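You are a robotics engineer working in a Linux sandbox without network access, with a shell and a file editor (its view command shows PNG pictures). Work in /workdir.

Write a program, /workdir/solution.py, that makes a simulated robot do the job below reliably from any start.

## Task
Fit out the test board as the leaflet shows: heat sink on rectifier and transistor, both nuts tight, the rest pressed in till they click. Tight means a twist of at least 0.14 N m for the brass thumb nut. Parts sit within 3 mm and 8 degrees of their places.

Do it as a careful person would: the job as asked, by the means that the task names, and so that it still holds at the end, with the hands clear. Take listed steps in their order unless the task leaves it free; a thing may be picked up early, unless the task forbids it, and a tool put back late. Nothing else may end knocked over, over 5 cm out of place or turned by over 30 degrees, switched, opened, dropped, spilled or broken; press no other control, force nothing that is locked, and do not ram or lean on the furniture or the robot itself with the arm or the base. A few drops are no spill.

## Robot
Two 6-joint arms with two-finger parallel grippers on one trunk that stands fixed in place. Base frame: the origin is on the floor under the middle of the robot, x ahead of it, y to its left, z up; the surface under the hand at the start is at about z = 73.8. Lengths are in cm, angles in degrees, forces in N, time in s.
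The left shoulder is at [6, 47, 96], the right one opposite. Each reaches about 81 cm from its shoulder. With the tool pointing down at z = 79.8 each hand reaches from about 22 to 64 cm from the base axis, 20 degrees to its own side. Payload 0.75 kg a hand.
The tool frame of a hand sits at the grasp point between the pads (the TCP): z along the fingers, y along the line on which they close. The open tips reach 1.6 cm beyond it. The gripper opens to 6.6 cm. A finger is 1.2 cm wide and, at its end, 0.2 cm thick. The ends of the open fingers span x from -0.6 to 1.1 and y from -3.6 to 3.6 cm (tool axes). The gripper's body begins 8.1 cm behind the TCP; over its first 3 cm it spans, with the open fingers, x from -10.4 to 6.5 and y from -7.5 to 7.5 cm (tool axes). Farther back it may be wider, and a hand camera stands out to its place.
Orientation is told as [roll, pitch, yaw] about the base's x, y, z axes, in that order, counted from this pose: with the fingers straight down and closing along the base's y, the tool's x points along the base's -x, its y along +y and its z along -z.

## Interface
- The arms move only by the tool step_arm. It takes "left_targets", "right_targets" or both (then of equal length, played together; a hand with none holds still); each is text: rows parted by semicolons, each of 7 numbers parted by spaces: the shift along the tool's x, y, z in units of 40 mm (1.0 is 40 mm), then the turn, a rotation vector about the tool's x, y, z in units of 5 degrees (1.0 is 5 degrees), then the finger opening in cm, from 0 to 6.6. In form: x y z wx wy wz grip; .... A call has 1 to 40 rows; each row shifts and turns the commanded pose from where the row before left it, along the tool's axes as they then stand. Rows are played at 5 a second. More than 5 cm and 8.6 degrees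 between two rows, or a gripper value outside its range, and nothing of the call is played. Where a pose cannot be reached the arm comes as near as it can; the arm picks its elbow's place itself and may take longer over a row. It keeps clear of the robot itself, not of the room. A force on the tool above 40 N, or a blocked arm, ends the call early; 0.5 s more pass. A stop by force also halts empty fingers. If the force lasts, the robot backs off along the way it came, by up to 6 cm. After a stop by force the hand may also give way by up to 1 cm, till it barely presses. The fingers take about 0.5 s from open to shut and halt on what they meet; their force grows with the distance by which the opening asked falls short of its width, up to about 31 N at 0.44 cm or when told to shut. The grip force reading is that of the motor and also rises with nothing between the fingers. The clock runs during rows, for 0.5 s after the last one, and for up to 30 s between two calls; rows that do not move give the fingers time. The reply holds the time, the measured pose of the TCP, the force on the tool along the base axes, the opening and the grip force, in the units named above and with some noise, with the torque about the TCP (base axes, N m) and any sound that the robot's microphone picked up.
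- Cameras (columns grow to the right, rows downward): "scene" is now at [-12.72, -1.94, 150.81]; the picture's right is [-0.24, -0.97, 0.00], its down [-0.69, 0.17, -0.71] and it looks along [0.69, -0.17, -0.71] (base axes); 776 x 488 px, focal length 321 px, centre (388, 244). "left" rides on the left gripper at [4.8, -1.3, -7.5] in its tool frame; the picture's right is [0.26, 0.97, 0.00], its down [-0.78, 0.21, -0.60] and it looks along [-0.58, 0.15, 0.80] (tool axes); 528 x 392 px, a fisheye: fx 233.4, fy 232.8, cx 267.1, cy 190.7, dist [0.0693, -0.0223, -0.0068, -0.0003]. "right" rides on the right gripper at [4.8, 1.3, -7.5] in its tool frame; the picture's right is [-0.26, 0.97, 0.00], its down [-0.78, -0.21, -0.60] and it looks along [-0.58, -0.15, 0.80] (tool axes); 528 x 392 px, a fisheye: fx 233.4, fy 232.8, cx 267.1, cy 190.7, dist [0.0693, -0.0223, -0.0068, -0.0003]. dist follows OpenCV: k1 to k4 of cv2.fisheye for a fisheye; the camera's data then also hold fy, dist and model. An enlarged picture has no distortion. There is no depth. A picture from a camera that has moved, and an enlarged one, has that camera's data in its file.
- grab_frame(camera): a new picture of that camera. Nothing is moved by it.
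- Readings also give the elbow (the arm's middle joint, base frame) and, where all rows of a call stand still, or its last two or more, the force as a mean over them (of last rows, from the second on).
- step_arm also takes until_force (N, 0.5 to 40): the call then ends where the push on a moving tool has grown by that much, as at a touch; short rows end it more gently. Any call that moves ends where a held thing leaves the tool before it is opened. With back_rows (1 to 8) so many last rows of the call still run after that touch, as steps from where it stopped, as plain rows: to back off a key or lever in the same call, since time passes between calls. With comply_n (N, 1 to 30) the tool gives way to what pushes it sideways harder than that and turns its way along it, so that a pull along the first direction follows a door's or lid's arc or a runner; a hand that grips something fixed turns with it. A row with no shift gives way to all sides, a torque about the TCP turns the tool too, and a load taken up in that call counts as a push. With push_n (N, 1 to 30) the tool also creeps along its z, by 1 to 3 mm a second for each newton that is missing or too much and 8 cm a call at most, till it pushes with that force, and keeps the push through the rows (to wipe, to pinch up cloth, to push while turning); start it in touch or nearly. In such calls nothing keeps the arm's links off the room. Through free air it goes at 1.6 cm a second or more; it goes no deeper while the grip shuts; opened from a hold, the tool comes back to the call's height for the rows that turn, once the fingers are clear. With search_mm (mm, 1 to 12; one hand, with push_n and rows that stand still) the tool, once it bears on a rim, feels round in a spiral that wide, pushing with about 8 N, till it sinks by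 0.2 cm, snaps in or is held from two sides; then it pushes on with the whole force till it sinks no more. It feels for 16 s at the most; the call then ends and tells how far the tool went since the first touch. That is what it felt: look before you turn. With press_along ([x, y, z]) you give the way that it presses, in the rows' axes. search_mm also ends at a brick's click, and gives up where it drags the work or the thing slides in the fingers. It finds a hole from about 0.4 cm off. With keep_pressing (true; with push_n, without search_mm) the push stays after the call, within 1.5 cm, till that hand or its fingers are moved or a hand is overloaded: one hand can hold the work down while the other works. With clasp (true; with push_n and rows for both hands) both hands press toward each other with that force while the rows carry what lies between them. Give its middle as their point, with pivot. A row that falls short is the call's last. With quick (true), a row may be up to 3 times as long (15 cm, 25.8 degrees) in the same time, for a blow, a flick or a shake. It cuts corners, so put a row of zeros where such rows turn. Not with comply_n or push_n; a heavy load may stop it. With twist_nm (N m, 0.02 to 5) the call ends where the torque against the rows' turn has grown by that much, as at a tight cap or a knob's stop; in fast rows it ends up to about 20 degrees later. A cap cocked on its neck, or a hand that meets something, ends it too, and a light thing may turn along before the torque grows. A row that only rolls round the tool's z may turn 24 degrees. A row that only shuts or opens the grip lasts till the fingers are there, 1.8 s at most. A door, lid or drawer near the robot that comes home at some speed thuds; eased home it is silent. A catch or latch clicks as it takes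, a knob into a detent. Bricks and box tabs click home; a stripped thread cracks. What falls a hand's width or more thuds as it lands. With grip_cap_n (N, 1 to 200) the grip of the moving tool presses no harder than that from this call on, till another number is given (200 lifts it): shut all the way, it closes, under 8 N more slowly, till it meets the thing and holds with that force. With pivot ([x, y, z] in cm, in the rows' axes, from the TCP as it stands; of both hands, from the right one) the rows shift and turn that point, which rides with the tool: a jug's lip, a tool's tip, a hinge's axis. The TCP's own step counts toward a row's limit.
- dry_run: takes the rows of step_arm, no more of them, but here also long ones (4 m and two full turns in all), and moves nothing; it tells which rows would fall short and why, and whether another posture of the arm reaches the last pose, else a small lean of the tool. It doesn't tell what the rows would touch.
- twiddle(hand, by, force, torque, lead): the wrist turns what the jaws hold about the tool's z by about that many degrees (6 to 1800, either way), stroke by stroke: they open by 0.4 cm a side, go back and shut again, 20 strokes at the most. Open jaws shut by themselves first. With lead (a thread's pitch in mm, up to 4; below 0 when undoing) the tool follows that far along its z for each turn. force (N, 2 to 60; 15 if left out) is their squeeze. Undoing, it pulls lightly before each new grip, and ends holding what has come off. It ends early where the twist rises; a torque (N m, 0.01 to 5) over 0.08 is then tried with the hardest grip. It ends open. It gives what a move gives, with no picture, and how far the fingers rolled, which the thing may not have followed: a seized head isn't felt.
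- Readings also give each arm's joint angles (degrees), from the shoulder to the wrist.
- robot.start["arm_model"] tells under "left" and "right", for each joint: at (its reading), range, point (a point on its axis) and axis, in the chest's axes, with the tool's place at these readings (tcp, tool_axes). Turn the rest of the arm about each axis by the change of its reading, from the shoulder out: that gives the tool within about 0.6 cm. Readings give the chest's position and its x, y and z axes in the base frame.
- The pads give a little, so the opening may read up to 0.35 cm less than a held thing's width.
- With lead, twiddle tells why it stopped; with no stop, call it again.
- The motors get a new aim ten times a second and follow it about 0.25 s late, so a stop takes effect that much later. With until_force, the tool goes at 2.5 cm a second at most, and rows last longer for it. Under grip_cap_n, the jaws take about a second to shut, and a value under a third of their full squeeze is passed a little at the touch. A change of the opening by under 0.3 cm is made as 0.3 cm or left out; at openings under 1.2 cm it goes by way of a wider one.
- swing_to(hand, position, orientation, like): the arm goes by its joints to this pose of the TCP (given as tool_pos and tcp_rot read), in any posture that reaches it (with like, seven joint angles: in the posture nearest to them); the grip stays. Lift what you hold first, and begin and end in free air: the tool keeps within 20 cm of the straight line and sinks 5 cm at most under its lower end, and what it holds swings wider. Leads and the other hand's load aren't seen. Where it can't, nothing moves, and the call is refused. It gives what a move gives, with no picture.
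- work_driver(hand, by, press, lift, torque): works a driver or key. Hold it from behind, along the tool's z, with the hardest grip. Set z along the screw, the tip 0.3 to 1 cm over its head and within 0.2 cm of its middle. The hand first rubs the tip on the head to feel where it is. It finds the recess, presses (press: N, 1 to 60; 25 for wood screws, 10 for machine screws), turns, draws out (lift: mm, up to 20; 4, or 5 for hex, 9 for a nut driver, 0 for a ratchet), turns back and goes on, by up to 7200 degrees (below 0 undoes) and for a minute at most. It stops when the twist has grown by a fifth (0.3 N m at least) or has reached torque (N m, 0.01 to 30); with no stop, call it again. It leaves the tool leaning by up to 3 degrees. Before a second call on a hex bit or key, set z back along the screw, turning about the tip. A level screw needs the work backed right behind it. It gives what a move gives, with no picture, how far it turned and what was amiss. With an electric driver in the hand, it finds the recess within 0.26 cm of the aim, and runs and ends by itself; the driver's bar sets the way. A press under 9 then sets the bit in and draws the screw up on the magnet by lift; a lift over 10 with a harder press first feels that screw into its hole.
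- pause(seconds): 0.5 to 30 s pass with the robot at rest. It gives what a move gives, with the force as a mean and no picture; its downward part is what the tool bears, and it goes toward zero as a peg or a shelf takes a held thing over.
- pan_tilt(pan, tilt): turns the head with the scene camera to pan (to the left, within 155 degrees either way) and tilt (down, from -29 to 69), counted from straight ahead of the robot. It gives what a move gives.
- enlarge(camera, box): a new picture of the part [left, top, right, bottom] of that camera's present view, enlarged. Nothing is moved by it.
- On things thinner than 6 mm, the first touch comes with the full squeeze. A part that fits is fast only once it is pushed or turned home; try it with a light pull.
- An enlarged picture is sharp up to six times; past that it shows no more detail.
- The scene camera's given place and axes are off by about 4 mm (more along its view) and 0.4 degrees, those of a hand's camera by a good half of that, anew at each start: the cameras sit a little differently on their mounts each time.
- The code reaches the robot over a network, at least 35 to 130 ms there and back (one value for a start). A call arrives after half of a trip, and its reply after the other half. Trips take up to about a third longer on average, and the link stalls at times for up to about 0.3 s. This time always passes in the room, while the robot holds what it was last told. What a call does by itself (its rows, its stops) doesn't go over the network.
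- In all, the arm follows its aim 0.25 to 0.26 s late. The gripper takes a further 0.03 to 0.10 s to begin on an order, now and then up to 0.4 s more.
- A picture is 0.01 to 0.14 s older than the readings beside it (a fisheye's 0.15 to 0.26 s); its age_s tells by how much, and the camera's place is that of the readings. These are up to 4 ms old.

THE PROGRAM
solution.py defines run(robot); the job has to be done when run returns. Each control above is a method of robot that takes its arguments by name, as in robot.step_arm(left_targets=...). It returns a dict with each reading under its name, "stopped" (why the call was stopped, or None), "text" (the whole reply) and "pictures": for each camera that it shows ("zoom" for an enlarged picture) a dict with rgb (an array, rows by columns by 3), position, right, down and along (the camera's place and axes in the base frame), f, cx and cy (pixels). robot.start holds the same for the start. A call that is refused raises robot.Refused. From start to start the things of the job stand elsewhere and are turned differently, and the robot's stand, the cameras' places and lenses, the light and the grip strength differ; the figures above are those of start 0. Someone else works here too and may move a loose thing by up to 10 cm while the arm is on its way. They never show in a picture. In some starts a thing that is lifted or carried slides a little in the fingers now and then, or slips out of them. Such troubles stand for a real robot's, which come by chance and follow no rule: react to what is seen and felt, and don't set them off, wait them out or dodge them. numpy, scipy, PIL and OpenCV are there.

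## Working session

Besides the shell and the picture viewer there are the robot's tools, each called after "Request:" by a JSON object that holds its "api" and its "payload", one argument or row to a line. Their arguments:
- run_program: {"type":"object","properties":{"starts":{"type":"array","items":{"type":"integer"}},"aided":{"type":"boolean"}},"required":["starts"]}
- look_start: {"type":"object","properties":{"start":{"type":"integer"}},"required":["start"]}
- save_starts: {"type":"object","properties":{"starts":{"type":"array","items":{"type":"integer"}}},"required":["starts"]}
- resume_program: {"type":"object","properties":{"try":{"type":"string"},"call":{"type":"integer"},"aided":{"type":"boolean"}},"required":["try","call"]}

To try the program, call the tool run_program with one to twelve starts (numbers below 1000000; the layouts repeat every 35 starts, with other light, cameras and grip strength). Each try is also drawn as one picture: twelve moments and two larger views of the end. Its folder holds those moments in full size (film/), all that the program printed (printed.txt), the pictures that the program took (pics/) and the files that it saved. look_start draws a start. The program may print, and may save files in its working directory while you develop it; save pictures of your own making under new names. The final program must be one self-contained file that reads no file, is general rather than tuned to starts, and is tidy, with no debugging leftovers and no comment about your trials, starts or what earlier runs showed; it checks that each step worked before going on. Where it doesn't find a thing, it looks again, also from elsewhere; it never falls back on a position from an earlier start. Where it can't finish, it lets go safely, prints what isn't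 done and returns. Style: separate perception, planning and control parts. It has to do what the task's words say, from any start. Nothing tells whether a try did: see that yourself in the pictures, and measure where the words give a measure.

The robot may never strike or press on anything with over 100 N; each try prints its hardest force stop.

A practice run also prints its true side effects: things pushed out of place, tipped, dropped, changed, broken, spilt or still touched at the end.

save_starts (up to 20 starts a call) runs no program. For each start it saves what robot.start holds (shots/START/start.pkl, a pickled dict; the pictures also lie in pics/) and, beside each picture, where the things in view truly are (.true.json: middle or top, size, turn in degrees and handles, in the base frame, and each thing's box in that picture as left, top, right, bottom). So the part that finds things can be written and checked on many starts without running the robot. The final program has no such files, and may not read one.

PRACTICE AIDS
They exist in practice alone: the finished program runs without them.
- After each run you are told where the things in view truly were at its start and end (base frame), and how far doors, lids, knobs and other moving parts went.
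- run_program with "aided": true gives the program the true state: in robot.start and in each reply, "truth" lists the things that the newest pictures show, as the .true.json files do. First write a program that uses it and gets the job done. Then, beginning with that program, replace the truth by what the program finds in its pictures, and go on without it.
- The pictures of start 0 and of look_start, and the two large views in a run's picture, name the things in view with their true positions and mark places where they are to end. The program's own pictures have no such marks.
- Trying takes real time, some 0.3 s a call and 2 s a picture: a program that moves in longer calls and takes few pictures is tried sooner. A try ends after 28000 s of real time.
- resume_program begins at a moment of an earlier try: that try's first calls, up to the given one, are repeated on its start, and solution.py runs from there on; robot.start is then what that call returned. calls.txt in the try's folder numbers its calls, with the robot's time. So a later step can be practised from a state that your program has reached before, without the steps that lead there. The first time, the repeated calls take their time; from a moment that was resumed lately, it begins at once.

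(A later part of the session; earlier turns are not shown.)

```bash
cd /workdir && cat src/c_models.py src/d_view.py
```

```text
# =============================================================================================
# Models: the gripper, the parts and the board
# =============================================================================================

TIP = np.array([0.28, 0.0, 1.6])
TIP_HALF_WIDTH = 0.44
FULL_OPENING = 6.6
CAMERA_PLACES = {"left": (4.77, -1.27, -7.5), "right": (4.77, 1.27, -7.5)}


def prism(sections):
    """Solid through rectangles, each given as (z, x from, x to, y from, y to)."""
    return Solid([(x, y, z) for z, x0, x1, y0, y1 in sections for x in (x0, x1) for y in (y0, y1)])


def finger(side):
    """A shut finger in the tool frame: blade, knuckle and carriage."""
    end, waist = (1.6, -0.16, 0.72, 0.0, 0.18), (-4.1, -2.4, 2.0, 0.5, 2.4)
    pieces = ([end, waist], [waist, (-5.2, -2.9, 3.1, 0.6, 2.6), (-6.5, -2.9, 3.1, 0.7, 2.6)],
              [(-6.5, -2.1, 2.1, 0.7, 2.6), (-8.3, -2.1, 2.1, 0.7, 2.6)])
    return [prism([(z, x0, x1, side * y0, side * y1) for z, x0, x1, y0, y1 in piece]) for piece in pieces]


FINGERS = {side: finger(side) for side in (-1, 1)}
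PALM = [prism([(-8.1, -2.2, 2.2, -7.6, 7.6), (-11.0, -2.2, 2.2, -7.6, 7.6)]),
        prism([(-11.0, -3.0, 3.0, -3.0, 3.0), (-23.0, -3.0, 3.0, -3.0, 3.0)]),
        prism([(-9.5, -10.4, -5.0, -2.4, 2.4), (-11.7, -11.3, -2.0, -2.4, 2.4), (-14.0, -8.5, -2.0, -2.4, 2.4)])]
LENS = prism([(-7.0, 4.6, 5.8, -2.3, 2.3), (-8.2, 2.0, 6.6, -2.6, 2.6), (-9.4, 2.0, 6.0, -2.6, 2.6)])

BLACK, GREY, BROWN = (45, 45, 45), (180, 180, 180), (150, 80, 45)
BRASS, ORANGE, YELLOW = (200, 140, 25), (240, 145, 45), (250, 215, 50)
PURPLE, BLUE, TEAL, RED = (140, 65, 180), (55, 110, 210), (50, 180, 170), (230, 65, 55)
SPOTS = np.array(list(itertools.product((-0.62, 0.0, 0.62), repeat=3)))


class Kind:
    """A kind of part, with its origin in the middle of its foot, z up and x along its length.

    folds tells how many turns about z leave it the same (0: any). Each grip gives the point midway
    between two spots that can be pinched, the x and y from there to one of them, and how much it is shunned.
    """

    def __init__(self, name, size, solids, folds, grips, drawn=None, lines=()):
        self.name, self.size, self.solids, self.folds, self.grips = name, np.array(size, float), solids, folds, grips
        self.shape = Shape(drawn or solids, lines, 0.2 if drawn else 0.12)
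        self.coarse = Shape(solids, lines, 0.3 if drawn else 0.25)
        self.colour = max(solids, key=lambda solid: (solid.colour != BLACK, solid.hull.volume)).colour
        self.lid = name.endswith("can")
        self.marked = len(solids) == 1
        self.bleed = {BLACK: 0.2, GREY: 0.0}.get(self.colour, 0.7)
        self.spots = [solid.middle + (solid.corners.max(0) - solid.middle) * SPOTS for solid in solids]
        self.corners = np.vstack([solid.corners for solid in solids])
        self.middle, self.span = UP * size[2] / 2, norm(size)
        count = folds or 24
        self.alike = np.array([pose(turn("z", 360 * i / count)) for i in range(count)])
        self.upended = pose(turn("x", 180), 2 * self.middle)

    def nearest_like(self, T, other):
        """Of the poses that look the same as T, the one turned most like another."""
        relative = T[:3, :3].T @ other[:3, :3]
        angle = math.degrees(math.atan2(relative[1, 0] - relative[0, 1], relative[0, 0] + relative[1, 1]))
        step = 360 / self.folds if self.folds else 1e-3
        return T @ pose(turn("z", round(angle / step) * step))

    def levelled(self, T):
        """A round part's pose spun about its axis till its x is level."""
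        return T if self.folds else T @ pose(turn("z", math.degrees(math.atan2(-T[2, 0], T[2, 1]))))

    def coloured_spots(self, eye):
        """Colour of each solid, with those spots inside it that no solid of another colour hides."""
        for solid, spots in zip(self.solids, self.spots):
            for other in self.solids:
                if other.colour != solid.colour:
                    spots = spots[~other.hides(spots, eye)]
            yield solid.colour, spots


def hole_lines(diameter, at):
    rim = circle(diameter, 12)
    return [(a + at, b + at, UP, -unit(a + b), RIDGE) for a, b in zip(rim, np.roll(rim, -1, 0))]


def heat_sink():
    plate = block((13.4, 3.6, 0.4), UP * 0.2, GREY)
    fins = [block((5.0, 0.22, 2.1), (0, y, 1.45), GREY) for y in np.linspace(-1.7, 1.7, 8)]
    holes = hole_lines(0.6, (-5.6, 0, 0.4)) + hole_lines(0.6, (5.6, 0, 0.4))
    return Kind("heat sink", (13.4, 3.6, 2.5), [plate, block((5.0, 3.6, 2.1), UP * 1.45, GREY)], 2,
                box_grips(1.3, 5.0, 3.6), [plate] + fins, holes)


def box_grips(height, length, width, cost=0.0):
    """Grips on a box's faces, and on opposite upright edges."""
    at, x, y = UP * height, length / 2, width / 2
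    return [(at, x, 0.0, cost), (at, 0.0, y, cost), (at, x - 0.03, y - 0.03, cost + 1.2),
            (at, x - 0.03, 0.03 - y, cost + 1.2)]


def box_kind(name, size, colour, height, folds=2, more_grips=()):
    return Kind(name, size, [block(size, UP * size[2] / 2, colour, 0.08)], folds,
                box_grips(height, *size[:2]) + list(more_grips))


def flat_kind(name, size, colour, folds):
    """A low box that needs no push, so it may also be held high up and near one side."""
    x, y = size[0] / 2, size[1] / 2
    aside = [grip for k in (-1, 1) for grip in (((0, k * (y - 0.42), 1.0), x, 0.0, 0.6),
                                                ((k * (x - 0.42), 0, 1.0), 0.0, y, 0.6))]
    return box_kind(name, size, colour, 0.8, folds, box_grips(1.05, *size[:2], 0.3) + aside)


def can_kind(name, diameter, height, colour, grip_height):
    return Kind(name, (diameter, diameter, height), [drum(diameter, height, UP * height / 2, colour, radius=0.05)], 0,
                [(UP * grip_height, diameter / 2, 0.0, 0.0)])


KINDS = {kind.name: kind for kind in (
    flat_kind("rectifier", (2.8, 2.8, 1.2), BROWN, 4),
    flat_kind("transistor", (3.6, 2.4, 1.2), BLACK, 2),
    heat_sink(),
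    Kind("nut", (2.1, 2.1, 1.2), [drum(2.08, 0.85, UP * 0.775, BRASS), drum(1.3, 0.4, UP * 0.2, BRASS)], 0,
         [(UP * 0.78, 1.05, 0.0, 0.0)]),
    Kind("transformer", (2.4, 2.2, 2.6), [block((2.4, 2.2, 0.8), UP * 0.4, BLACK, 0.05),
                                          block((2.44, 0.84, 1.8), UP * 1.7, BLACK, 0.03),
                                          block((1.68, 2.2, 1.56), UP * 1.6, ORANGE, 0.3)], 2,
         [(UP * 1.6, 1.2, 0.0, 0.0), (UP * 1.55, 0.0, 1.1, 0.1)]),
    box_kind("grey capacitor", (3.6, 2.2, 3.0), GREY, 1.7),
    box_kind("black capacitor", (3.6, 1.6, 2.6), BLACK, 1.55),
    Kind("choke", (3.2, 2.0, 3.8), [block((3.2, 2.0, 0.8), UP * 0.4, BLACK, 0.1),
                                    drum(2.8, 1.42, UP * 2.3, ORANGE, "y", 0.15)], 2,
         [(UP * 2.3, 1.5, 0.0, 0.0), (UP * 3.0, 0.0, 0.75, 0.3)] + box_grips(2.3, 3.0, 1.5)[2:]),
    can_kind("purple can", 1.25, 2.1, PURPLE, 1.3),
    can_kind("blue can", 1.6, 2.6, BLUE, 1.5),
    box_kind("relay", (2.1, 1.7, 2.0), TEAL, 1.3),
    box_kind("yellow capacitor", (2.6, 1.3, 2.1), YELLOW, 1.3),
    can_kind("buzzer", 1.5, 1.5, BLACK, 1.05),
    Kind("control card", (4.4, 1.0, 3.4), [block((4.4, 1.0, 0.8), UP * 0.4, BLUE),
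                                           block((4.4, 0.28, 2.6), UP * 2.1, BLUE),
                                           block((2.2, 0.2, 0.9), (0, -0.24, 2.06), BLACK)], 1,
         [(UP * 1.25, 2.2, 0.0, 0.0), (UP * 2.7, 0.0, 0.15, 0.3)]),
    box_kind("fuse carrier", (3.0, 1.2, 1.8), RED, 1.2),
)}

# What the leaflet shows: the number of the step, the kind of part, its place on the board, and how it is fixed.
LAID, SCREWED, CLICKED = "laid", "screwed", "clicked"
LEAFLET = (
    (2, "rectifier", (-5.4, 6.0, 0.0), LAID),
    (2, "transistor", (-1.0, 6.0, 0.0), LAID),
    (3, "heat sink", (-3.0, 6.0, 1.2), LAID),
    (4, "nut", (-8.6, 6.0, 1.6), SCREWED),
    (4, "nut", (2.6, 6.0, 1.6), SCREWED),
    (5, "choke", (8.0, 6.0, 0.0), CLICKED),
    (5, "transformer", (8.2, 1.2, 0.0), CLICKED),
    (5, "grey capacitor", (3.0, 1.2, 0.0), CLICKED),
    (5, "black capacitor", (-2.4, 1.2, 0.0), CLICKED),
    (5, "black capacitor", (-7.6, 1.2, 0.0), CLICKED),
    (6, "purple can", (8.4, -2.8, 0.0), CLICKED),
    (6, "blue can", (4.7, -2.8, 0.0), CLICKED),
    (6, "blue can", (1.0, -2.8, 0.0), CLICKED),
    (6, "relay", (-3.4, -2.8, 0.0), CLICKED),
    (6, "yellow capacitor", (-8.0, -2.8, 0.0), CLICKED),
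    (7, "buzzer", (6.0, -6.2, 0.0), CLICKED),
    (7, "control card", (-1.0, -6.2, 0.0), CLICKED),
    (7, "fuse carrier", (-7.6, -6.2, 0.0), CLICKED),
)
TABLE_HEIGHT, FLOOR_GUESS = 73.8, 73.72
BOARD_HEIGHT = 75.56
BOARD_FRAME = (23.6, 19.1)
WALL, STUD_DIAMETER, STUD_HEIGHT = 0.32, 0.5, 2.6
PITCH, FLUTES = 0.08, 16


class Place:
    """Where a part belongs, in the board's frame: x to the right, y to the back, z up from its face."""

    def __init__(self, step, name, at, fixing):
        self.step, self.kind, self.at, self.fixing = step, KINDS[name], np.array(at), fixing
        self.pose = pose(None, at)
        self.wall_height = 0.0 if at[2] else 0.36 if fixing == LAID else 0.59
        self.entry = self.wall_height or STUD_HEIGHT - at[2]

    def rim(self, out, height):
        """Corners of the part's outline, widened by out, at a height over the board."""
        size = self.kind.size
        if self.kind.folds == 0:
            corners = circle(size[0] + 2 * out, 24)
        else:
            corners = np.array([[-1, -1, 0], [1, -1, 0], [1, 1, 0], [-1, 1, 0]]) * (size / 2 + out)
        return corners + self.at + UP * height

    def wall_lines(self):
        """Outer top edges of the socket's white wall."""
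        corners = self.rim(WALL, self.wall_height)
        return [(a, b, UP, unit(np.cross(b - a, UP)), GRADED) for a, b in zip(corners, np.roll(corners, -1, 0))]

    def wall(self):
        return Solid(np.vstack([self.rim(WALL, 0.0), self.rim(WALL, self.wall_height)]))


PLACES = list(itertools.starmap(Place, LEAFLET))
SOCKETS = [place for place in PLACES if place.wall_height]
BOARD_SHAPE = Shape([], [line for place in SOCKETS for line in place.wall_lines()], 0.2)


class Part:
    """A part and its pose when last seen, with the close views of it there and how sure it is which end is its top."""

    def __init__(self, kind, T, sureness=0.0):
        self.kind, self.pose, self.sureness = kind, T, sureness
        self.views, self.leaning = [], False
        self.place = None

    @property
    def centre(self):
        return apply(self.pose, self.kind.middle)

    @property
    def corners(self):
        return apply(self.pose, self.kind.corners)


def resting_poses(kind):
    """The ways a part can rest on a level top at z = 0 with its middle over the origin, lowest first."""
    hull = Solid(kind.corners)
    ways = {}
    for down in (-UP, (0, 1, 0), (0, -1, 0), UP, (1, 0, 0), (-1, 0, 0)):
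        towards = hull.planes[:, :3] @ down
        facing = hull.planes[towards > 0.9]
        normal = facing[np.argmax((facing[:, :3] @ kind.middle + facing[:, 3]) / (facing[:, :3] @ down)), :3]
        normal = np.array(down, float) if kind.folds == 0 else normal
        if any(angle_between(T[:3, :3] @ normal, other) < 10 for other in ways for T in kind.alike):
            continue
        rot = Rotation.align_vectors([-UP], [normal])[0].as_matrix()
        middle = rot @ kind.middle
        ways[tuple(normal)] = pose(rot, (-middle[0], -middle[1], -(kind.corners @ rot[2]).min()))
    return sorted(ways.values(), key=lambda T: round(apply(T, kind.middle)[2], 1))


def ways_to_lie(kind):
    """Resting poses at all headings, without those that would look the same, and whether each is a usual one."""
    count = 12 * math.ceil(norm(kind.size[:2]) / 1.9)
    ways = {}
    for rest, heading in itertools.product(RESTS[kind], np.arange(count) * 360 / count):
        T = pose(turn("z", heading)) @ rest
        looks = [np.r_[corners.mean(0), np.cov(corners.T).ravel(), (corners[:, :2] ** 4).mean() * (kind.folds > 0)]
                 for corners in (apply(T, solid.corners) for solid in kind.solids)]
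        usual = rest[2, 2] > 0.9 or rest is RESTS[kind][0]
        ways.setdefault(tuple(np.round(np.ravel(looks) + 1e-6, 3)), (T, usual))
    return list(ways.values())


def laid_flat(kind, T):
    """A pose turned about the part's middle into the nearest way to rest on a level top."""
    T = kind.levelled(T)
    up = max(((rest @ alike)[2, :3] for rest in RESTS[kind] for alike in kind.alike), key=lambda up: up @ T[2, :3])
    rot = Rotation.align_vectors([UP], [T[:3, :3] @ up])[0].as_matrix() @ T[:3, :3]
    return pose(rot, apply(T, kind.middle) - rot @ kind.middle)


RESTS = {kind: resting_poses(kind) for kind in KINDS.values()}
WAYS_TO_LIE = {kind: ways_to_lie(kind) for kind in KINDS.values()}
STUDS = [place.at * (1, 1, 0) for place in PLACES if place.fixing == SCREWED]
BOARD_BODIES = ([block((*BOARD_FRAME, 2.0), -UP)] + [place.wall() for place in SOCKETS]
                + [drum(STUD_DIAMETER, STUD_HEIGHT, at + UP * STUD_HEIGHT / 2) for at in STUDS])
DECK_FRONT, DECK_HEIGHT = 17.4, 83.6
PEDESTAL_FRONT, PEDESTAL_SIDE, PEDESTAL_HEIGHT = 15.0, 37.0, 92.0
CLUTTER_BEHIND, CLUTTER_SLOPE, CLUTTER_HEIGHT = 12.5, 1.7, 104.0

# =============================================================================================
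# Perception: pictures, and fitting a shape's edges to them
# =============================================================================================

def sample(image, pixels):
    """Interpolated colours at an array of (column, row) places."""
    flat = np.asarray(pixels, np.float32).reshape(-1, 2)
    count = len(flat)
    flat = np.vstack([flat, np.zeros((-count % 256 + 256 * (count == 0), 2), np.float32)]).reshape(-1, 256, 2)
    values = cv2.remap(image, flat, None, cv2.INTER_LINEAR, borderMode=cv2.BORDER_REPLICATE)
    return values.reshape(-1, *image.shape[2:])[:count].reshape(*np.shape(pixels)[:-1], *image.shape[2:])


def camera_pose(picture):
    left, _, right = np.linalg.svd(np.column_stack([picture[k] for k in ("right", "down", "along")]))
    return pose(left @ right, picture["position"])


class View:
    """A picture with its lens and the camera's pose, and the bodies known to stand in its way.

    reading is what the robot told of that pose: joint angles for a hand, the pose itself for the head.
    """

    def __init__(self, picture, camera="scene", reading=None):
        self.image = cv2.GaussianBlur(picture["rgb"].astype(np.float32), (0, 0), 0.7)
        self.pose = camera_pose(picture)
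        self.camera, self.reading = camera, self.pose if reading is None else reading
        self.focal = np.array([picture["f"], picture.get("fy", picture["f"])], float)
        self.centre = np.array([picture["cx"], picture["cy"]], float) - 0.5
        self.bend = np.array(picture["dist"], float) if picture.get("model") == "fisheye" else None
        self.size = np.array(self.image.shape[1::-1])
        self.blockers = []

    @property
    def eye(self):
        return self.pose[:3, 3]

    def within(self, frame):
        """The same view, told in another frame."""
        other, back = copy.copy(self), inverse(frame)
        other.pose = back @ self.pose
        other.blockers = [(back @ T, solids, grow) for T, solids, grow in self.blockers]
        return other

    def behind(self, bodies, point, radius):
        """The same view with those of some more bodies in its way that may hide a ball around a point.

        Each body is given by its pose, its solids and a margin.
        """
        other, ray = copy.copy(self), unit(point - self.eye)
        other.blockers, distance = list(self.blockers), norm(point - self.eye)
        for T, solids, grow in bodies:
            offsets = apply(T, [solid.middle for solid in solids]) - self.eye
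            along = np.clip(offsets @ ray, 0, distance)
            gaps = np.linalg.norm(offsets - along[:, None] * ray, axis=1) - radius * along / distance
            near = [solid for solid, gap in zip(solids, gaps) if gap < solid.reach + grow]
            other.blockers += [(T, near, grow)] if near else []
        return other

    def project(self, points):
        local = (np.asarray(points, float) - self.eye) @ self.pose[:3, :3]
        if self.bend is None:
            return self.centre + self.focal * local[..., :2] / np.maximum(local[..., 2:], 1e-3)
        off = np.maximum(np.linalg.norm(local[..., :2], axis=-1, keepdims=True), 1e-9)
        angle = np.minimum(np.arctan2(off, local[..., 2:]), 1.45)
        angle = angle * np.polyval(np.r_[self.bend[::-1], 1.0], angle ** 2)
        return self.centre + self.focal * local[..., :2] / off * angle

    def shows(self, points, border=3):
        """Which points fall inside the picture with no known body in front."""
        points = np.atleast_2d(points)
        pixels = self.project(points)
        inside = ((pixels > border) & (pixels < self.size - 1 - border)).all(1)
        inside &= unit(points - self.eye) @ self.pose[:3, 2] > (0.2 if self.bend is None else 0.6)
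        inside[inside] = self.unblocked(points[inside])
        return inside

    def unblocked(self, points):
        free = np.ones(len(points), bool)
        for T, solids, grow in self.blockers:
            back = inverse(T)
            local, eye = apply(back, points), apply(back, self.eye)
            for solid in solids:
                free[free] = ~solid.hides(local[free], eye, -grow)
        return free


class EdgeSearch:
    """Colour steps found across the edges that a shape, at a given pose, would show in a view."""

    def __init__(self, view, shape, T, reach):
        index, points, across, outline = shape.seen_from(apply(inverse(T), view.eye))
        world = apply(T, points)
        keep = view.shows(world) if len(world) else np.zeros(0, bool)
        self.view, self.index, self.points, self.outline = view, index[keep], points[keep], outline[keep]
        world, across = world[keep], across[keep] @ T[:3, :3].T
        self.pixels = view.project(world)
        along = (view.project(world + 0.01 * shape.tangents[self.index] @ T[:3, :3].T) - self.pixels) / 0.01
        outward = (view.project(world + 0.01 * across) - self.pixels) / 0.01
        self.normals = unit(along)[:, ::-1] * [1, -1]
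        self.scale = (self.normals * outward).sum(1)
        self.normals *= np.where(self.scale < 0, -1.0, 1.0)[:, None]
        self.scale = np.maximum(np.abs(self.scale), 1.0)
        self.lengths = shape.lengths[self.index] * np.linalg.norm(along, axis=1) / self.scale
        self.blur = shape.radii[self.index] * np.where(self.outline, 0.25, 0.6)
        self.stride = np.maximum(0.7, self.scale * reach / 18)
        self.offsets = np.arange(-21, 22) * self.stride[:, None]
        line = self.pixels[:, None] + self.offsets[..., None] * self.normals[:, None]
        side = unit(along)[:, None] * np.clip(0.04 * self.scale, 0.8, 3.0)[:, None, None]
        self.colours = sum(sample(view.image, line + k * side) for k in (-1, 0, 1)) / 3
        tones = np.log(self.colours + 25.0)
        steps = np.zeros_like(tones)
        steps[:, 2:-2] = (tones[:, :-4] + 2 * tones[:, 1:-3] - 2 * tones[:, 3:-1] - tones[:, 4:]) / 3
        self.strength = np.linalg.norm(steps, axis=2)
        graded = shape.graded[self.index]
        drop = np.zeros_like(self.strength)
        drop[:, 1:-1] = (self.colours[:, :-2, 0] - self.colours[:, 2:, 0]) / 160
        self.strength[graded] = np.maximum(drop[graded], 0)

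    def nearest(self, reach):
        """For each point the offset (pixels) of the likeliest step, and how clear it is (0 to 1)."""
        s = self.strength
        peak = np.zeros_like(s, bool)
        peak[:, 3:-3] = (s[:, 3:-3] >= s[:, 2:-4]) & (s[:, 3:-3] > s[:, 4:-2])
        width = np.maximum(self.scale * reach * 0.6, 1.0)[:, None]
        merit = peak * s / (s + 0.15) * np.exp(-0.5 * (self.offsets / width) ** 2)
        rows, best = np.arange(len(s)), np.clip(merit.argmax(1), 1, s.shape[1] - 2)
        a, b, c = s[rows, best - 1], s[rows, best], s[rows, best + 1]
        fraction = np.clip(0.5 * (a - c) / np.minimum(a - 2 * b + c, -1e-6), -0.5, 0.5)
        clear = (merit[rows, best] > 0) * b ** 2 / (b ** 2 + 0.06 ** 2)
        return self.offsets[rows, best] + fraction * self.stride, clear


class Fit:
    """A pose fitted to pictures: support is the share of the visible edge length that was found."""

    def __init__(self, T, prior, support=0.0, length=0.0, information=np.zeros((6, 6))):
        self.pose, self.support, self.length, self.information = T, support, length, information
        self.covariance = np.linalg.inv(prior + 0.3 * information)


def fit_shape(views, shape, T, spread, reaches=(0.3, 0.2, 0.12, 0.08, 0.05, 0.05), expected=None, pivot=None):
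    """Moves a shape till its edges lie on colour steps.

    spread holds the six standard deviations (cm, degrees) by which the pose may differ from the
    expected one, turning about a pivot; reaches are the widths searched, round by round.
    """
    expected = T if expected is None else expected
    at_pivot = np.eye(6)
    if pivot is not None:
        at_pivot[:3, 3:] = np.radians(np.cross(np.eye(3), pivot - expected[:3, 3])).T
    prior = at_pivot.T @ np.diag(1.0 / np.asarray(spread, float) ** 2) @ at_pivot
    result = Fit(T, prior)
    for reach in reaches:
        found = []
        for view in views:
            search = EdgeSearch(view, shape, T, reach)
            offset, clear = search.nearest(reach)
            found.append((search, search.pixels + offset[:, None] * search.normals, clear))
        length = sum(search.lengths.sum() for search, _, _ in found)
        if length < 0.5:
            return Fit(T, prior)
        for _ in range(3):
            information, pull, support = np.zeros((6, 6)), np.zeros(6), 0.0
            for search, targets, clear in found:
                world = apply(T, search.points)
                pixels = search.view.project(world)
                miss = ((targets - pixels) * search.normals).sum(1) / search.scale
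                slope = np.column_stack([((search.view.project(world + 0.01 * axis) - pixels) * search.normals).sum(1)
                                         for axis in np.eye(3)]) / (0.01 * search.scale[:, None])
                rows = np.hstack([slope, np.radians(np.cross(world - T[:3, 3], slope))])
                noise = np.hypot(np.maximum(0.012, 0.35 / search.scale), search.blur)
                trust = clear * search.lengths / (1 + (miss / np.maximum(reach / 3, 1.5 * noise)) ** 2) ** 2
                information += rows.T @ (rows * (trust / noise ** 2)[:, None])
                pull += rows.T @ (trust / noise ** 2 * miss)
                support += (clear * search.lengths * (np.abs(miss) < np.maximum(0.045, 3 * noise))).sum()
            T = nudged(T, np.linalg.solve(information + prior, pull + prior @ difference(expected, T)))
        result = Fit(T, prior, support / length, length, information)
    return result
```

```bash
cd /workdir && cat src/e_kin.py src/f_rig.py src/j_arm.py
```

```text
# =============================================================================================
# Models: arm kinematics
# =============================================================================================

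HANDS = ("left", "right")
TOOL_DOWN = np.diag([-1.0, 1.0, -1.0])


def tool_pose(position, roll_pitch_yaw):
    return pose(Rotation.from_euler("xyz", roll_pitch_yaw, degrees=True).as_matrix() @ TOOL_DOWN, position)


class Chain:
    """One arm: waist, shoulder, elbow, forearm roll, wrist pitch and wrist roll.

    Joint angles are counted as they are read; zeros holds what the true angles have more.
    """

    def __init__(self, model, chest):
        self.zeros = np.zeros(6)
        points = np.array(model["point"])
        self.shoulder = points[1] + chest
        self.sense = model["axis"][0][2]
        self.upper = norm(points[3] - points[1])
        self.fore = norm(points[5] - points[3])
        self.hand = norm(np.array(model["tcp"]) - points[5])
        elbow = points[3] - points[1]
        azimuth = math.radians(self.sense * model["at"][0])
        outward = elbow[0] * math.cos(azimuth) + elbow[1] * math.sin(azimuth)
        self.crank = math.degrees(math.atan2(outward, elbow[2])) - model["at"][1]
        self.low, self.high = np.delete(np.array(model["range"], float), 2, axis=0).T
        self.low[2:5], self.high[3] = (self.crank + 4.0, -150.0, 8.0), 150.0

    def frames(self, q):
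        """Tool pose, and a point and the axis of each joint."""
        s, q = self.sense, q + self.zeros
        waist = turn("z", s * q[0])
        elbow = self.shoulder + self.upper * (waist @ turn("y", q[1] + self.crank))[:, 2]
        fore = waist @ turn("y", q[1] + q[2])
        wrist = elbow + self.fore * fore[:, 2]
        rolled = fore @ turn("z", s * q[3])
        rot = rolled @ turn("y", q[4]) @ turn("z", s * q[5])
        points = np.array([self.shoulder, self.shoulder, elbow, wrist, wrist, wrist])
        axes = np.array([s * UP, waist[:, 1], waist[:, 1], s * fore[:, 2], rolled[:, 1], s * rot[:, 2]])
        return pose(rot, wrist + self.hand * rot[:, 2]), points, axes

    def forward(self, q):
        return self.frames(q)[0]

    def jacobian(self, q, point=None):
        """Shift (cm) of a point on the tool and turn (degrees) per degree of each joint."""
        T, points, axes = self.frames(q)
        point = T[:3, 3] if point is None else point
        return np.vstack([np.radians(np.cross(axes, point - points)).T, axes.T])

    def posture(self, T):
        """Joint angles for tool poses, with the wrist bent down and whatever the limits; nan if too far."""
        x, y, z = np.moveaxis(T[..., :3, 3] - self.hand * T[..., :3, 2] - self.shoulder, -1, 0)
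        bend = (x * x + y * y + z * z - self.upper ** 2 - self.fore ** 2) / (2 * self.upper * self.fore)
        bend = np.arccos(np.where(np.abs(bend) < 1, bend, np.nan))
        upper = np.arctan2(np.hypot(x, y), z) - np.arctan2(self.fore * np.sin(bend),
                                                           self.upper + self.fore * np.cos(bend))
        azimuth = np.arctan2(y, x)
        ca, sa, cf, sf = (f(angle)[..., None] for angle in (azimuth, upper + bend) for f in (np.cos, np.sin))
        outward = ca * T[..., 0, :3] + sa * T[..., 1, :3]
        sideways = ca * T[..., 1, :3] - sa * T[..., 0, :3]
        under, ahead = cf * outward - sf * T[..., 2, :3], sf * outward + cf * T[..., 2, :3]
        s, crank = self.sense, math.radians(self.crank)
        q = np.stack([s * azimuth, upper - crank, bend + crank, s * np.arctan2(sideways[..., 2], under[..., 2]),
                      np.arccos(np.clip(ahead[..., 2], -1, 1)), s * np.arctan2(ahead[..., 1], -ahead[..., 0])], -1)
        return wrapped(np.degrees(q) - self.zeros)

    def room(self, q):
        """Degrees from the nearest joint limit; far below zero where there is no posture."""
        return np.nan_to_num(np.minimum(q - self.low, self.high - q).min(-1), nan=-99.0)

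    def solve(self, T, room=0.0):
        """Joint angles at least so far within the limits; None if there are none."""
        q = self.posture(T)
        return q if self.room(q) >= room else None

    def eased(self, q):
        """A posture short of the shoulder's limit with the fingertips where q has them and the tool turned a little."""
        excess, goal = q[1] + 0.4 - self.high[1], self.forward(q)
        weights = np.array([50.0, 50.0, 50.0, 1.0, 1.0, 1.0])
        for count in range(3 * (excess > 0)):
            q = q - np.eye(6)[1] * excess * (count == 0)
            T = self.forward(q)
            miss = np.r_[apply(goal, TIP) - apply(T, TIP), difference(goal, T)[3:]]
            rows = self.jacobian(q, apply(T, TIP)) * weights[:, None] * (np.arange(6) != 1)
            q = q + np.linalg.lstsq(rows, miss * weights, rcond=None)[0]
        return q

    def joints(self, T, rounded):
        """Joint angles from a reading of the tool's pose and the coarser readings of the joints."""
        weights = 1 / np.array([0.01, 0.01, 0.01, 0.04, 0.04, 0.04])
        rows = np.vstack([self.jacobian(rounded) * weights[:, None], np.eye(6) / 0.05])
        miss = np.r_[difference(T, self.forward(rounded)) * weights, np.zeros(6)]
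        return rounded + np.linalg.lstsq(rows, miss, rcond=None)[0]

    def torques(self, q, force, twist=0.0):
        """What the joints must give (N m) for the fingertips to push down with a force and twist clockwise."""
        rows = self.jacobian(q, apply(self.forward(q), TIP))
        return -np.degrees(rows[2]) * force / 100 - rows[5] * twist

    def weight(self, q):
        """Torque (N m) of the arm's own weight about each joint."""
        T, points, axes = self.frames(q)
        elbow, wrist = points[2], points[3]
        masses = ((0.79, 2, 0.3 * self.shoulder + 0.7 * elbow), (0.73, 3, 0.38 * elbow + 0.62 * wrist),
                  (0.12, 5, wrist + 4.7 * T[:3, 2]), (0.6, 6, wrist + 10.5 * T[:3, 2] - 2.4 * T[:3, 0]))
        torque = np.zeros(6)
        for mass, joints, centre in masses:
            lever = centre - points[:joints]
            torque[:joints] += 0.0981 * mass * (axes[:joints, 1] * lever[:, 0] - axes[:joints, 0] * lever[:, 1])
        return torque


# =============================================================================================
# Perception: calibration of arms and cameras against the board
# =============================================================================================

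def read_joints(reply, hand):
    return np.delete(np.array(reply[hand + "_joint angles"], float), 2)


def read_tool(reply, hand):
    return tool_pose(reply[hand + "_tool_pos"], reply[hand + "_tcp_rot"])


class Rig:
    """The board's pose and the errors of joint zeros and camera mounts that explain all views of it."""

    SLOTS = {"board": slice(0, 6), "scene": slice(6, 12), "left": slice(12, 18), "right": slice(18, 24)}
    ZEROS = {"left": slice(24, 30), "right": slice(30, 36)}
    BASES = {"left": slice(36, 39), "right": slice(39, 42)}
    SPREAD = np.r_[5, 5, 0.02, 0.02, 0.02, 5, [0.3] * 3, [0.3] * 3, [0.13, 0.13, 0.13, 0.2, 0.2, 0.2] * 2,
                   [1.0, 0.6, 0.7, 3.0, 3.0, 3.0] * 2, [0.1] * 6]
    SLACK = np.array([0.04, 0.05, 0.06, 0.15, 0.15, 0.3])

    def __init__(self, start):
        chest = np.array(start["chest position"], float)
        self.nominal = {hand: Chain(start["arm_model"][hand], chest) for hand in HANDS}
        self.chains = {hand: Chain(start["arm_model"][hand], chest) for hand in HANDS}
        self.mounts = {hand: pose(read_tool(start, hand)[:3, :3].T @ camera_pose(start["pictures"][hand])[:3, :3],
                                  CAMERA_PLACES[hand]) for hand in HANDS}
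        self.errors = np.zeros(len(self.SPREAD))
        self.first_guess = None
        self.sightings = []

    @property
    def board(self):
        return nudged(self.first_guess, self.errors[self.SLOTS["board"]])

    def mount(self, hand):
        return nudged(self.mounts[hand], self.errors[self.SLOTS[hand]])

    def camera(self, name, reading):
        """True pose of a camera."""
        if name == "scene":
            return reading @ nudged(np.eye(4), self.errors[self.SLOTS["scene"]])
        return self.chains[name].forward(reading) @ self.mount(name)

    def view(self, picture, name, joints=None):
        """A picture as a view from where the camera truly is; a hand's camera needs its arm's joint readings."""
        view = View(picture, name, joints)
        view.pose = self.camera(name, view.reading)
        return view

    def add(self, view, fit):
        """Takes in a fit of the board to a view."""
        spread = np.linalg.inv(0.15 * fit.information + np.eye(6) * 1e-3)
        spread += np.diag([0.015, 0.015, 0.015, 0.06, 0.06, 0.04]) ** 2
        if view.camera != "scene":
            slack = self.chains[view.camera].jacobian(view.reading, fit.pose[:3, 3]) * self.SLACK
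            spread += slack @ slack.T
        whiten = np.linalg.inv(np.linalg.cholesky(spread))
        self.sightings.append((view.camera, view.reading, inverse(view.pose) @ fit.pose, whiten))

    def misfit(self, sighting):
        """Whitened disagreement of a sighting with the estimate, and its change with each error."""
        name, reading, relative, whiten = sighting
        camera = self.camera(name, reading)
        seen = camera @ relative
        slope = np.zeros((6, len(self.SPREAD)))
        slope[:, self.SLOTS["board"]] = -np.eye(6)
        axes = reading[:3, :3] if name == "scene" else self.chains[name].forward(reading)[:3, :3]
        swing = np.radians(np.cross(axes.T, seen[:3, 3] - camera[:3, 3])).T
        slope[:, self.SLOTS[name]] = np.block([[axes, swing], [np.zeros((3, 3)), axes]])
        if name != "scene":
            slope[:, self.ZEROS[name]] = self.chains[name].jacobian(reading, seen[:3, 3])
            slope[:3, self.BASES[name]] = np.eye(3)
        return whiten @ difference(seen, self.board), whiten @ slope

    def solve(self, rounds=4):
        """Updates the estimate; sightings that disagree with the rest count for little."""
        for count in range(rounds):
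            normal, pull = np.diag(self.SPREAD ** -2.0), -self.errors / self.SPREAD ** 2
            for miss, slope in map(self.misfit, self.sightings):
                trust = 1.0 if count == 0 and len(self.sightings) < 12 else 1 / (1 + miss @ miss / 30)
                normal += trust * slope.T @ slope
                pull -= trust * slope.T @ miss
            self.errors += np.linalg.solve(normal, pull)
            self.correct_chains()

    def correct_chains(self):
        for hand, chain in self.chains.items():
            chain.zeros = self.errors[self.ZEROS[hand]]
            chain.shoulder = self.nominal[hand].shoulder + self.errors[self.BASES[hand]]


def rectified(view, T, size, scale):
    """What a view shows of the plane z = 0 of a frame, around its origin, and where it shows it."""
    xs, ys = np.meshgrid(*[(np.arange(round(length * scale)) - round(length * scale) / 2) / scale for length in size])
    points = apply(T, np.stack([xs, ys, np.zeros_like(xs)], -1))
    shown = view.shows(points[::4, ::4].reshape(-1, 3)).reshape(points[::4, ::4].shape[:2])
    return sample(view.image, view.project(points)), cv2.resize(shown.astype(np.float32), xs.shape[::-1])


def search_board(view, T, leeway, angles):
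    """Slides and turns the pattern of white socket walls on green to where it best matches a view."""
    scale, size = 8, np.array([24.0, 20.0])
    image, shown = rectified(view, shifted(T, UP * 0.5), size + 2 * np.asarray(leeway), scale)
    red, green, blue = np.ascontiguousarray(image.transpose(2, 0, 1))
    thin = np.clip(cv2.morphologyEx(red, cv2.MORPH_TOPHAT, np.ones((7, 7))) / 100, 0, 1)
    walls = thin * shown * cv2.dilate(((green > 1.3 * red) & (green > 1.1 * blue)).astype(np.uint8), np.ones((7, 7)))
    walls = cv2.GaussianBlur(walls, (0, 0), 1.5) - cv2.GaussianBlur(walls, (0, 0), 6)
    best = None
    for angle in angles:
        pattern = np.zeros((size[::-1] * scale).astype(int), np.float32)
        for place in SOCKETS:
            corners = (place.rim(0.17, 0.0) @ turn("z", angle).T)[:, :2] + size / 2
            cv2.polylines(pattern, [np.int32(corners * scale * 16)], True, 1, 2, cv2.LINE_8, 4)
        _, score, _, at = cv2.minMaxLoc(cv2.matchTemplate(walls, pattern, cv2.TM_CCORR))
        if best is None or score > best[0]:
            best = score, angle, np.array(at) / scale - leeway
    return T @ pose(turn("z", best[1]), (*best[2], 0.0))


# =============================================================================================
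# Control: one arm
# =============================================================================================

class Arm:
    """Moves an arm by rows, leading each joint by what friction, weight and a wanted push take away.

    What is still missed at the end of a free move goes into a bias, which holds near that place.
    """

    PLAY = np.array([0.28, 0.77, 0.40, 0.12, 0.13, 0.30])
    SAG = np.array([0.0, 0.16, 0.15, 0.8, 0.5, 0.0])
    GIVE = np.array([1.33, 0.216, 0.252, 5.5, 1.54, 5.5])

    def __init__(self, robot, rig, hand):
        self.robot, self.hand = robot, hand
        self.chain, self.nominal = rig.chains[hand], rig.nominal[hand]
        self.opening = FULL_OPENING
        self.bias, self.doubt = np.zeros(6), 3.0
        self.play_of_joints = self.PLAY.copy()
        self.sounds, self.astray = [], False
        self.read(robot.start)
        self.command = self.nominal.forward(self.q)

    def read(self, reply):
        self.reply = reply
        self.q = self.nominal.joints(read_tool(reply, self.hand), read_joints(reply, self.hand))
        self.width = reply[self.hand + "_width"]
        self.sounds += re.findall("snap|pop", "".join(re.findall("heard.*", reply.get("text", ""))))

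    @property
    def tool(self):
        return self.chain.forward(self.q)

    def aim(self, q, way=0.0, load=0.0):
        """The command that takes the joints to q, coming this way (per joint 1, -1, or 0 to rest there)."""
        aim = q + way * self.play_of_joints - self.SAG * self.chain.weight(q) + self.GIVE * load
        return nudged(self.nominal.forward(np.clip(aim, self.nominal.low, self.nominal.high)), self.bias)

    def swing(self, q):
        """A move by the joints through free air, after which the commanded pose is known exactly."""
        self.bias, self.doubt = np.zeros(6), 3.0
        T = self.aim(q)
        angles = Rotation.from_matrix(T[:3, :3] @ TOOL_DOWN).as_euler("xyz", degrees=True)
        self.read(self.robot.swing_to(hand=self.hand, position=T[:3, 3].tolist(), orientation=angles.tolist(),
                                      like=np.insert(q, 2, 0.0).tolist()))
        self.command, self.astray = T, False

    def play(self, aims, openings=None, **options):
        """Sends commanded poses as rows."""
        openings = [self.opening] * len(aims) if openings is None else openings
        rows, last = [], self.command
        for aim, opening in zip(aims, openings):
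            start, step = last, difference(aim, last)
            count = 1 + int(max(norm(step[:3]) / 4.6, norm(step[3:]) / 8.2))
            for i in range(count):
                between = nudged(start, step * (i + 1) / count)
                relative = inverse(last) @ between
                rows.append((between, np.r_[relative[:3, 3] / 4, to_rotvec(relative[:3, :3]) / 5, opening]))
                last = between
        for first in range(0, len(rows), 40):
            batch = rows[first:first + 40]
            text = ";".join(" ".join("%.5f" % value for value in row) for _, row in batch)
            self.read(self.robot.step_arm(**{self.hand + "_targets": text}, **options))
            self.command, self.opening = batch[-1][0], batch[-1][1][6]
            if self.reply["stopped"]:
                self.command, self.astray = self.nominal.forward(self.q), True
                raise Mishap(f"the {self.hand} arm stopped: {self.reply['stopped']}")

    def aims(self, path, loads=None):
        """Commands for joint postures, one a row, each with the torques that the joints are to give."""
        aims, last, way = [], self.q, np.zeros(6)
        for i, q in enumerate(path):
            moving = np.abs(q - last) > 0.03
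            way, last = np.where(moving, np.sign(q - last), way), np.where(moving, q, last)
            aims.append(self.aim(q, way, 0.0 if loads is None else loads[i]))
        return aims

    def follow(self, path, opening=None, familiar=False):
        """Goes through joint postures and comes to rest at the last, in free air; a new opening is taken halfway.

        familiar tells that the bias was learnt there.
        """
        path = [self.chain.eased(q) for q in path]
        goal = self.nominal.forward(path[-1])
        change = difference(goal, self.nominal.forward(self.q))
        distance = 0.0 if familiar else norm(change[:3]) + norm(change[3:]) / 3
        self.bias *= max(0.0, 1 - distance / 60)
        self.doubt = min(3.0, self.doubt + 0.03 + (distance / 12) ** 2)
        aims = self.aims(path)
        aims += aims[-1:] * 2 + [self.aim(path[-1])]
        self.play(aims, [self.opening if opening is None or 2 * i < len(path) else opening for i in range(len(aims))])
        self.learn_play(*self.nominal.posture(np.array(aims[-2:]))[:, 0])
        gain = self.doubt / (self.doubt + 1)
        self.bias += gain * np.clip(difference(goal, self.nominal.forward(self.q)), -0.6, 0.6)
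        self.doubt *= 1 - gain

    def learn_play(self, leading, resting):
        """Learns the waist's play from how far it stayed behind the last command that led it."""
        if abs(leading - resting) > 0.05:
            behind = np.clip(np.sign(leading - resting) * (leading - self.q[0]), 0.1, 0.5)
            self.play_of_joints[0] += 0.08 * (behind - self.play_of_joints[0])

    def bear_down(self, path, force, rows=3):
        """Goes through joint postures and then, over some rows, builds up a downward push at the fingertips."""
        path = [self.chain.eased(q) for q in path]
        torques = self.chain.torques(path[-1], force)
        shares = np.r_[np.zeros(len(path)), np.linspace(0, 1, rows + 1)[1:], 1.0]
        self.play(self.aims(path + path[-1:] * (rows + 1), np.outer(shares, torques)))

    def line(self, *poses, step=0.5, start=None):
        """Postures along straight ways through tool poses."""
        tools, start = [], self.tool if start is None else start
        for T in poses:
            change = difference(T, start)
            count = max(1, math.ceil(max(norm(change[:3]), norm(change[3:]) / 4) / step))
            tools += [nudged(start, change * (i + 1) / count) for i in range(count)]
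            start = T
        path = self.chain.posture(np.array(tools))
        if not np.isfinite(path).all():
            raise Mishap("a pose is out of reach")
        return path

    def rise(self, height):
        self.follow(self.line(shifted(self.tool, UP * height)))

    def relax(self):
        """Takes all push off the tool where it stands."""
        self.play([self.aim(self.q)] * 2)

    def regain(self):
        """After a stop, whose commanded pose isn't told, rises into free air and takes up a known one."""
        if self.astray:
            self.rise(4.0)
            self.swing(self.chain.posture(shifted(self.tool, UP)))

    def set_fingers(self, opening, **options):
        self.play([self.command] * 3, [opening] * 3, **options)
```

```bash
cd /workdir && cat src/g_find.py
```

```text
# =============================================================================================
# Perception: finding parts
# =============================================================================================

def ramp(value, low, high):
    return np.clip((value - low) / (high - low), 0, 1)


class Features:
    """Edge directions and colour likeness of a view, at a coarse scale around a point.

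    lenience is the share of a match's score that doesn't depend on colour, which glare can spoil.
    """

    PIXELS_PER_CM, PAD = 16, 150

    def __init__(self, view, point, lenience=0.15):
        self.view, self.lenience = view, lenience
        self.zoom = min(1.0, self.PIXELS_PER_CM * norm(point - view.eye) / view.focal[0])
        image = cv2.resize(view.image, None, fx=self.zoom, fy=self.zoom, interpolation=cv2.INTER_AREA)
        tones = np.log(image + 25.0)
        gx, gy = (cv2.Sobel(tones, cv2.CV_32F, dx, 1 - dx, scale=1 / 8) for dx in (1, 0))
        xx, yy, xy = (cv2.GaussianBlur(product.sum(2), (0, 0), 1.0) for product in (gx * gx, gy * gy, gx * gy))
        self.stride = image.shape[1] + 2 * self.PAD
        edges = (xx - yy + 2j * xy) / (xx + yy + 0.02 ** 2)
        self.edges, self.busy = self.padded(edges), self.padded(cv2.blur(np.abs(edges) ** 2, (71, 71)))
        self.hue, saturation, self.value = cv2.split(cv2.cvtColor(image, cv2.COLOR_RGB2HSV))
        self.saturation = saturation * self.value / (self.value + 15)
        self.likenesses = {}

    def padded(self, image):
        return np.pad(image, self.PAD).ravel()

    def likeness(self, colour):
        """How well each pixel could be of that colour, in whatever light."""
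        if colour not in self.likenesses:
            hue, saturation, value = cv2.cvtColor(np.float32([[colour]]), cv2.COLOR_RGB2HSV)[0, 0]
            if saturation > 0.2:
                like = np.exp(-0.5 * (wrapped(self.hue - hue) / 13) ** 2) * ramp(self.saturation / saturation, 0.3, 0.7)
            else:
                like = ramp(self.value, 150, 95) if value < 100 else ramp(self.value, 45, 90)
                like = like * ramp(self.saturation, 0.35, 0.2)
            self.likenesses[colour] = self.padded(like.astype(np.float32))
        return self.likenesses[colour]

    def places(self, points):
        """Where points lie in the padded maps."""
        pixels = np.clip(self.view.project(points), 0, self.view.size - 1)
        return np.rint((pixels + 0.5) * self.zoom - 0.5 + self.PAD).astype(int) @ (1, self.stride)

    def match(self, kind, T, centres):
        """How well a part turned like T, with its middle at each of the centres, explains the picture."""
        view, centre = self.view, apply(T, kind.middle)
        eye, origin = apply(inverse(T), view.eye), view.project(centre)
        bases = self.places(centres)

        def gathered(image, points):
            offsets = np.rint((view.project(points) - origin) * self.zoom).clip(2 - self.PAD, self.PAD - 2)
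            return image[(offsets.astype(int) @ (1, self.stride))[:, None] + bases]

        index, points, across, outline = kind.coarse.seen_from(eye)
        points = apply(T, points)
        free = view.unblocked(points)
        if free.sum() < 8:
            return np.zeros(len(centres))
        index, points, across, outline = index[free], points[free], across[free], outline[free]
        along = (view.project(points + 0.01 * kind.coarse.tangents[index] @ T[:3, :3].T) - view.project(points))
        along = along @ (1, -1j)
        weights = kind.coarse.lengths[index] * np.abs(along) * np.where(outline, 1.0, 0.5)
        phases = -along ** 2 / np.maximum(np.abs(along), 1e-9) ** 2
        edges = ((weights * phases / weights.sum()).astype(np.complex64) @ gathered(self.edges, points)).real
        inside, count = 0.0, 1e-6
        for colour, spots in kind.coloured_spots(eye):
            spots = apply(T, spots)
            likes = gathered(self.likeness(colour), spots[view.unblocked(spots)])
            inside, count = inside + likes.sum(0), count + len(likes)
        ring = (points + 0.25 * across @ T[:3, :3].T)[outline][::2]
        outside = gathered(self.likeness(kind.colour), ring).sum(0) / max(len(ring), 1)
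        colouring = self.lenience + (1 - self.lenience) * inside / count
        return np.maximum(edges, 0) * colouring * (1 - kind.bleed * outside)


def grid(reach, step, axes=np.eye(3)[:2]):
    """Shifts within a square around nothing, along two axes."""
    steps = np.arange(-round(reach / step), round(reach / step) + 1) * step
    return np.array(list(itertools.product(steps, repeat=2))) @ axes


def best_matches(features, kind, poses, shifts, count=1, apart=0.4):
    """The best among shifted copies of some poses, with their scores; no two lie close together."""
    centres = apply(poses[0], kind.middle) + shifts
    scores = np.array([features.match(kind, T, apply(T, kind.middle) + shifts) for T in poses])
    best, found = scores.max(0), []
    while len(found) < count and best.max() > 0:
        i = best.argmax()
        found.append((shifted(poses[scores[:, i].argmax()], shifts[i]), best[i]))
        best[np.linalg.norm(centres - centres[i], axis=1) < apart] = 0
    return found


def turned(T, point, axis, angles):
    """Copies of a pose turned about a line through a point."""
    return [pose(None, point) @ pose(from_rotvec(axis * angle)) @ shifted(T, -point) for angle in angles]


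def marking(features, kind, T, normal):
    """Evidence that a face of a part bears print or a lid: from -1 (plain) over 0 (not seen well) to 1."""
    view, axis = features.view, int(np.abs(normal).argmax())
    spans = kind.size * ((0.75, 0.55, 0.6) if kind.folds else (0.45, 0.45, 0.45))
    steps = [np.arange(-span / 2, span / 2, 0.04) for span in np.delete(spans, axis)]
    plane = np.stack(np.meshgrid(*steps), -1) @ np.delete(np.eye(3), axis, 0)
    points = apply(T, plane + kind.middle + normal * kind.size / 2)
    ray = view.eye - points.mean((0, 1))
    facing = unit(ray) @ T[:3, :3] @ normal
    if facing < 0.15 or view.shows(points[::3, ::3].reshape(-1, 3)).mean() < 0.9:
        return 0.0
    sharpness = ramp(facing * view.focal[0] / norm(ray), 4, 14) * ramp(facing, 0.15, 0.4)
    colours = sample(view.image, view.project(points))
    if kind.lid:
        paleness = (colours.min(-1) + 10) / (colours.max(-1) + 10)
        return float(sharpness * np.clip((paleness.mean() - 0.62) / 0.12, -1, 1))
    tones = cv2.GaussianBlur(np.log(colours + 25.0), (0, 0), 0.8)
    texture = np.sqrt(((tones - cv2.GaussianBlur(tones, (0, 0), 4.0)) ** 2).mean())
    return float(sharpness * np.clip((texture - 0.027) / 0.012, -1, 1))


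class Sighting:
    """A part fitted to a picture, turned so that the end with the mark is its top.

    sureness tells how clearly the picture shows which end that is.
    """

    def __init__(self, features, kind, fit):
        self.kind, self.pose, self.support = kind, fit.pose, fit.support
        self.centre = apply(fit.pose, kind.middle)
        self.merit = features.match(kind, fit.pose, self.centre[None])[0] * fit.support
        self.sureness = 0.0 if kind.marked else 9.0
        if kind.marked and self.merit > 0.1:
            self.sureness = marking(features, kind, fit.pose, UP) - marking(features, kind, fit.pose, -UP)
            if self.sureness < 0:
                self.pose, self.sureness = fit.pose @ kind.upended, -self.sureness
            if kind.folds:
                sides = max(marking(features, kind, fit.pose, np.array([0.0, k, 0.0])) for k in (-1, 1))
                self.merit *= 1 - 0.4 * max(sides, 0.0)
            self.merit *= 1 - 0.4 * min(self.sureness, 1.0) * (self.pose[2, 2] < -0.7)


def refined(features, kind, T, reach=0.4, rise=0.12):
    """The sighting of a part that lies near T, in about the same way."""
    poses = turned(T, apply(T, kind.middle), UP, (0, -4, 4, -8, 8))
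    starts = [start for start, _ in best_matches(features, kind, poses, grid(reach, 0.08), 2, 0.25)] or [T]
    fits = [fit_shape([features.view], kind.shape, start, (1, 1, rise, 3, 3, 8), (0.25, 0.18, 0.12, 0.08, 0.05),
                      pivot=apply(start, kind.middle)) for start in starts]
    return max((Sighting(features, kind, fit) for fit in fits), key=lambda sighting: sighting.merit)


def candidates(features, kind, spots, height, anyhow):
    """Rough poses, with their scores, at which a part may rest on a level top near some spots."""
    centres = np.c_[spots, np.full(len(spots), height + kind.size.min() / 2)]
    likeness = features.likeness(kind.colour)
    keep = np.max([likeness[features.places(centres + by)] for by in grid(0.5, 0.5)[::2]], 0) > 0.5
    keep &= features.busy[features.places(centres)] > 0.05
    if not keep.any():
        return []
    anchor = centres[keep].mean(0)
    poses = [shifted(T, np.r_[anchor[:2], height]) for T, usual in WAYS_TO_LIE[kind] if usual or anyhow]
    return best_matches(features, kind, poses, centres[keep] - anchor, 3, 1.5)


def search_area(pictures, kind, low, high, allowed, height, anyhow, count=6):
    """The best sightings of a kind of part in the features of some pictures, at allowed spots between two corners."""
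    found = []
    for window in itertools.product(*(np.array_split(np.arange(a, b, 0.22), math.ceil((b - a) / 10))
                                      for a, b in zip(low, high))):
        spots = np.stack(np.meshgrid(*window), -1).reshape(-1, 2)
        spots = spots[allowed(spots)]
        above = np.c_[spots, np.full(len(spots), height + 1.0)]
        features = max(pictures, key=lambda f: sum(f.view.shows(above[::23], border).sum() for border in (5, 25, 50)))
        spots = spots[features.view.shows(above, 8)]
        if len(spots):
            found += [(score, T, features) for T, score in candidates(features, kind, spots, height, anyhow)]
    sightings, tried = [], []
    for score, T, features in sorted(found, key=lambda entry: -entry[0]):
        centre = apply(T, kind.middle)
        if score > 0.15 and len(tried) < count and all(norm(centre - other) > 1.2 for other in tried):
            tried.append(centre)
            sightings.append(refined(features, kind, T))
    return sightings


def examined(features, kind, T, height, thorough):
    """The best sighting near a pose in a close view; thorough also tries other ways to lie, and leaning."""
    best, centre = refined(features, kind, T, 1.0), apply(T, kind.middle)
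    if not thorough:
        return best
    ways = {}
    for way, _ in WAYS_TO_LIE[kind]:
        ways.setdefault(tuple(np.round(way[2, :3], 2)), []).append(shifted(way, np.r_[centre[:2], height]))
    for poses in ways.values():
        for start, _ in best_matches(features, kind, poses, grid(1.6, 0.16)):
            other = refined(features, kind, start, 0.2)
            best = other if other.merit > 1.1 * best.merit else best
    if best.support < 0.85:
        leaning = [T for heading in range(0, 180, 30) for T in
                   turned(best.pose, best.centre, turn("z", heading)[0], (-16, -8, 8, 16))]
        leaning = [shifted(T, UP * (height - apply(T, kind.corners)[:, 2].min())) for T in leaning]
        for start, _ in best_matches(features, kind, leaning, grid(0.8, 0.08), 2, 0.2):
            other = refined(features, kind, start, 0.2, 0.3)
            best = other if other.merit > 1.15 * best.merit else best
    return best


def found_in_hand(view, kind, grip):
    """The fit of a held part, searched around the pose it had; the view and the poses are told in the tool's frame."""
    def fitted(start):
        return fit_shape([view], kind.shape, start, (0.12, 0.2, 0.12, 0.6, 1.8, 1.2), pivot=TIP)

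    best = fitted(grip)
    if best.support < 0.75:
        features = Features(view, apply(grip, kind.middle), 0.5)
        poses = turned(grip, TIP, np.eye(3)[1], range(-40, 41, 4))
        for start, _ in best_matches(features, kind, poses, grid(0.9, 0.06, np.eye(3)[[0, 2]]), 3, 0.3):
            other = fitted(start)
            best = other if other.support > best.support + 0.1 else best
    return best
```

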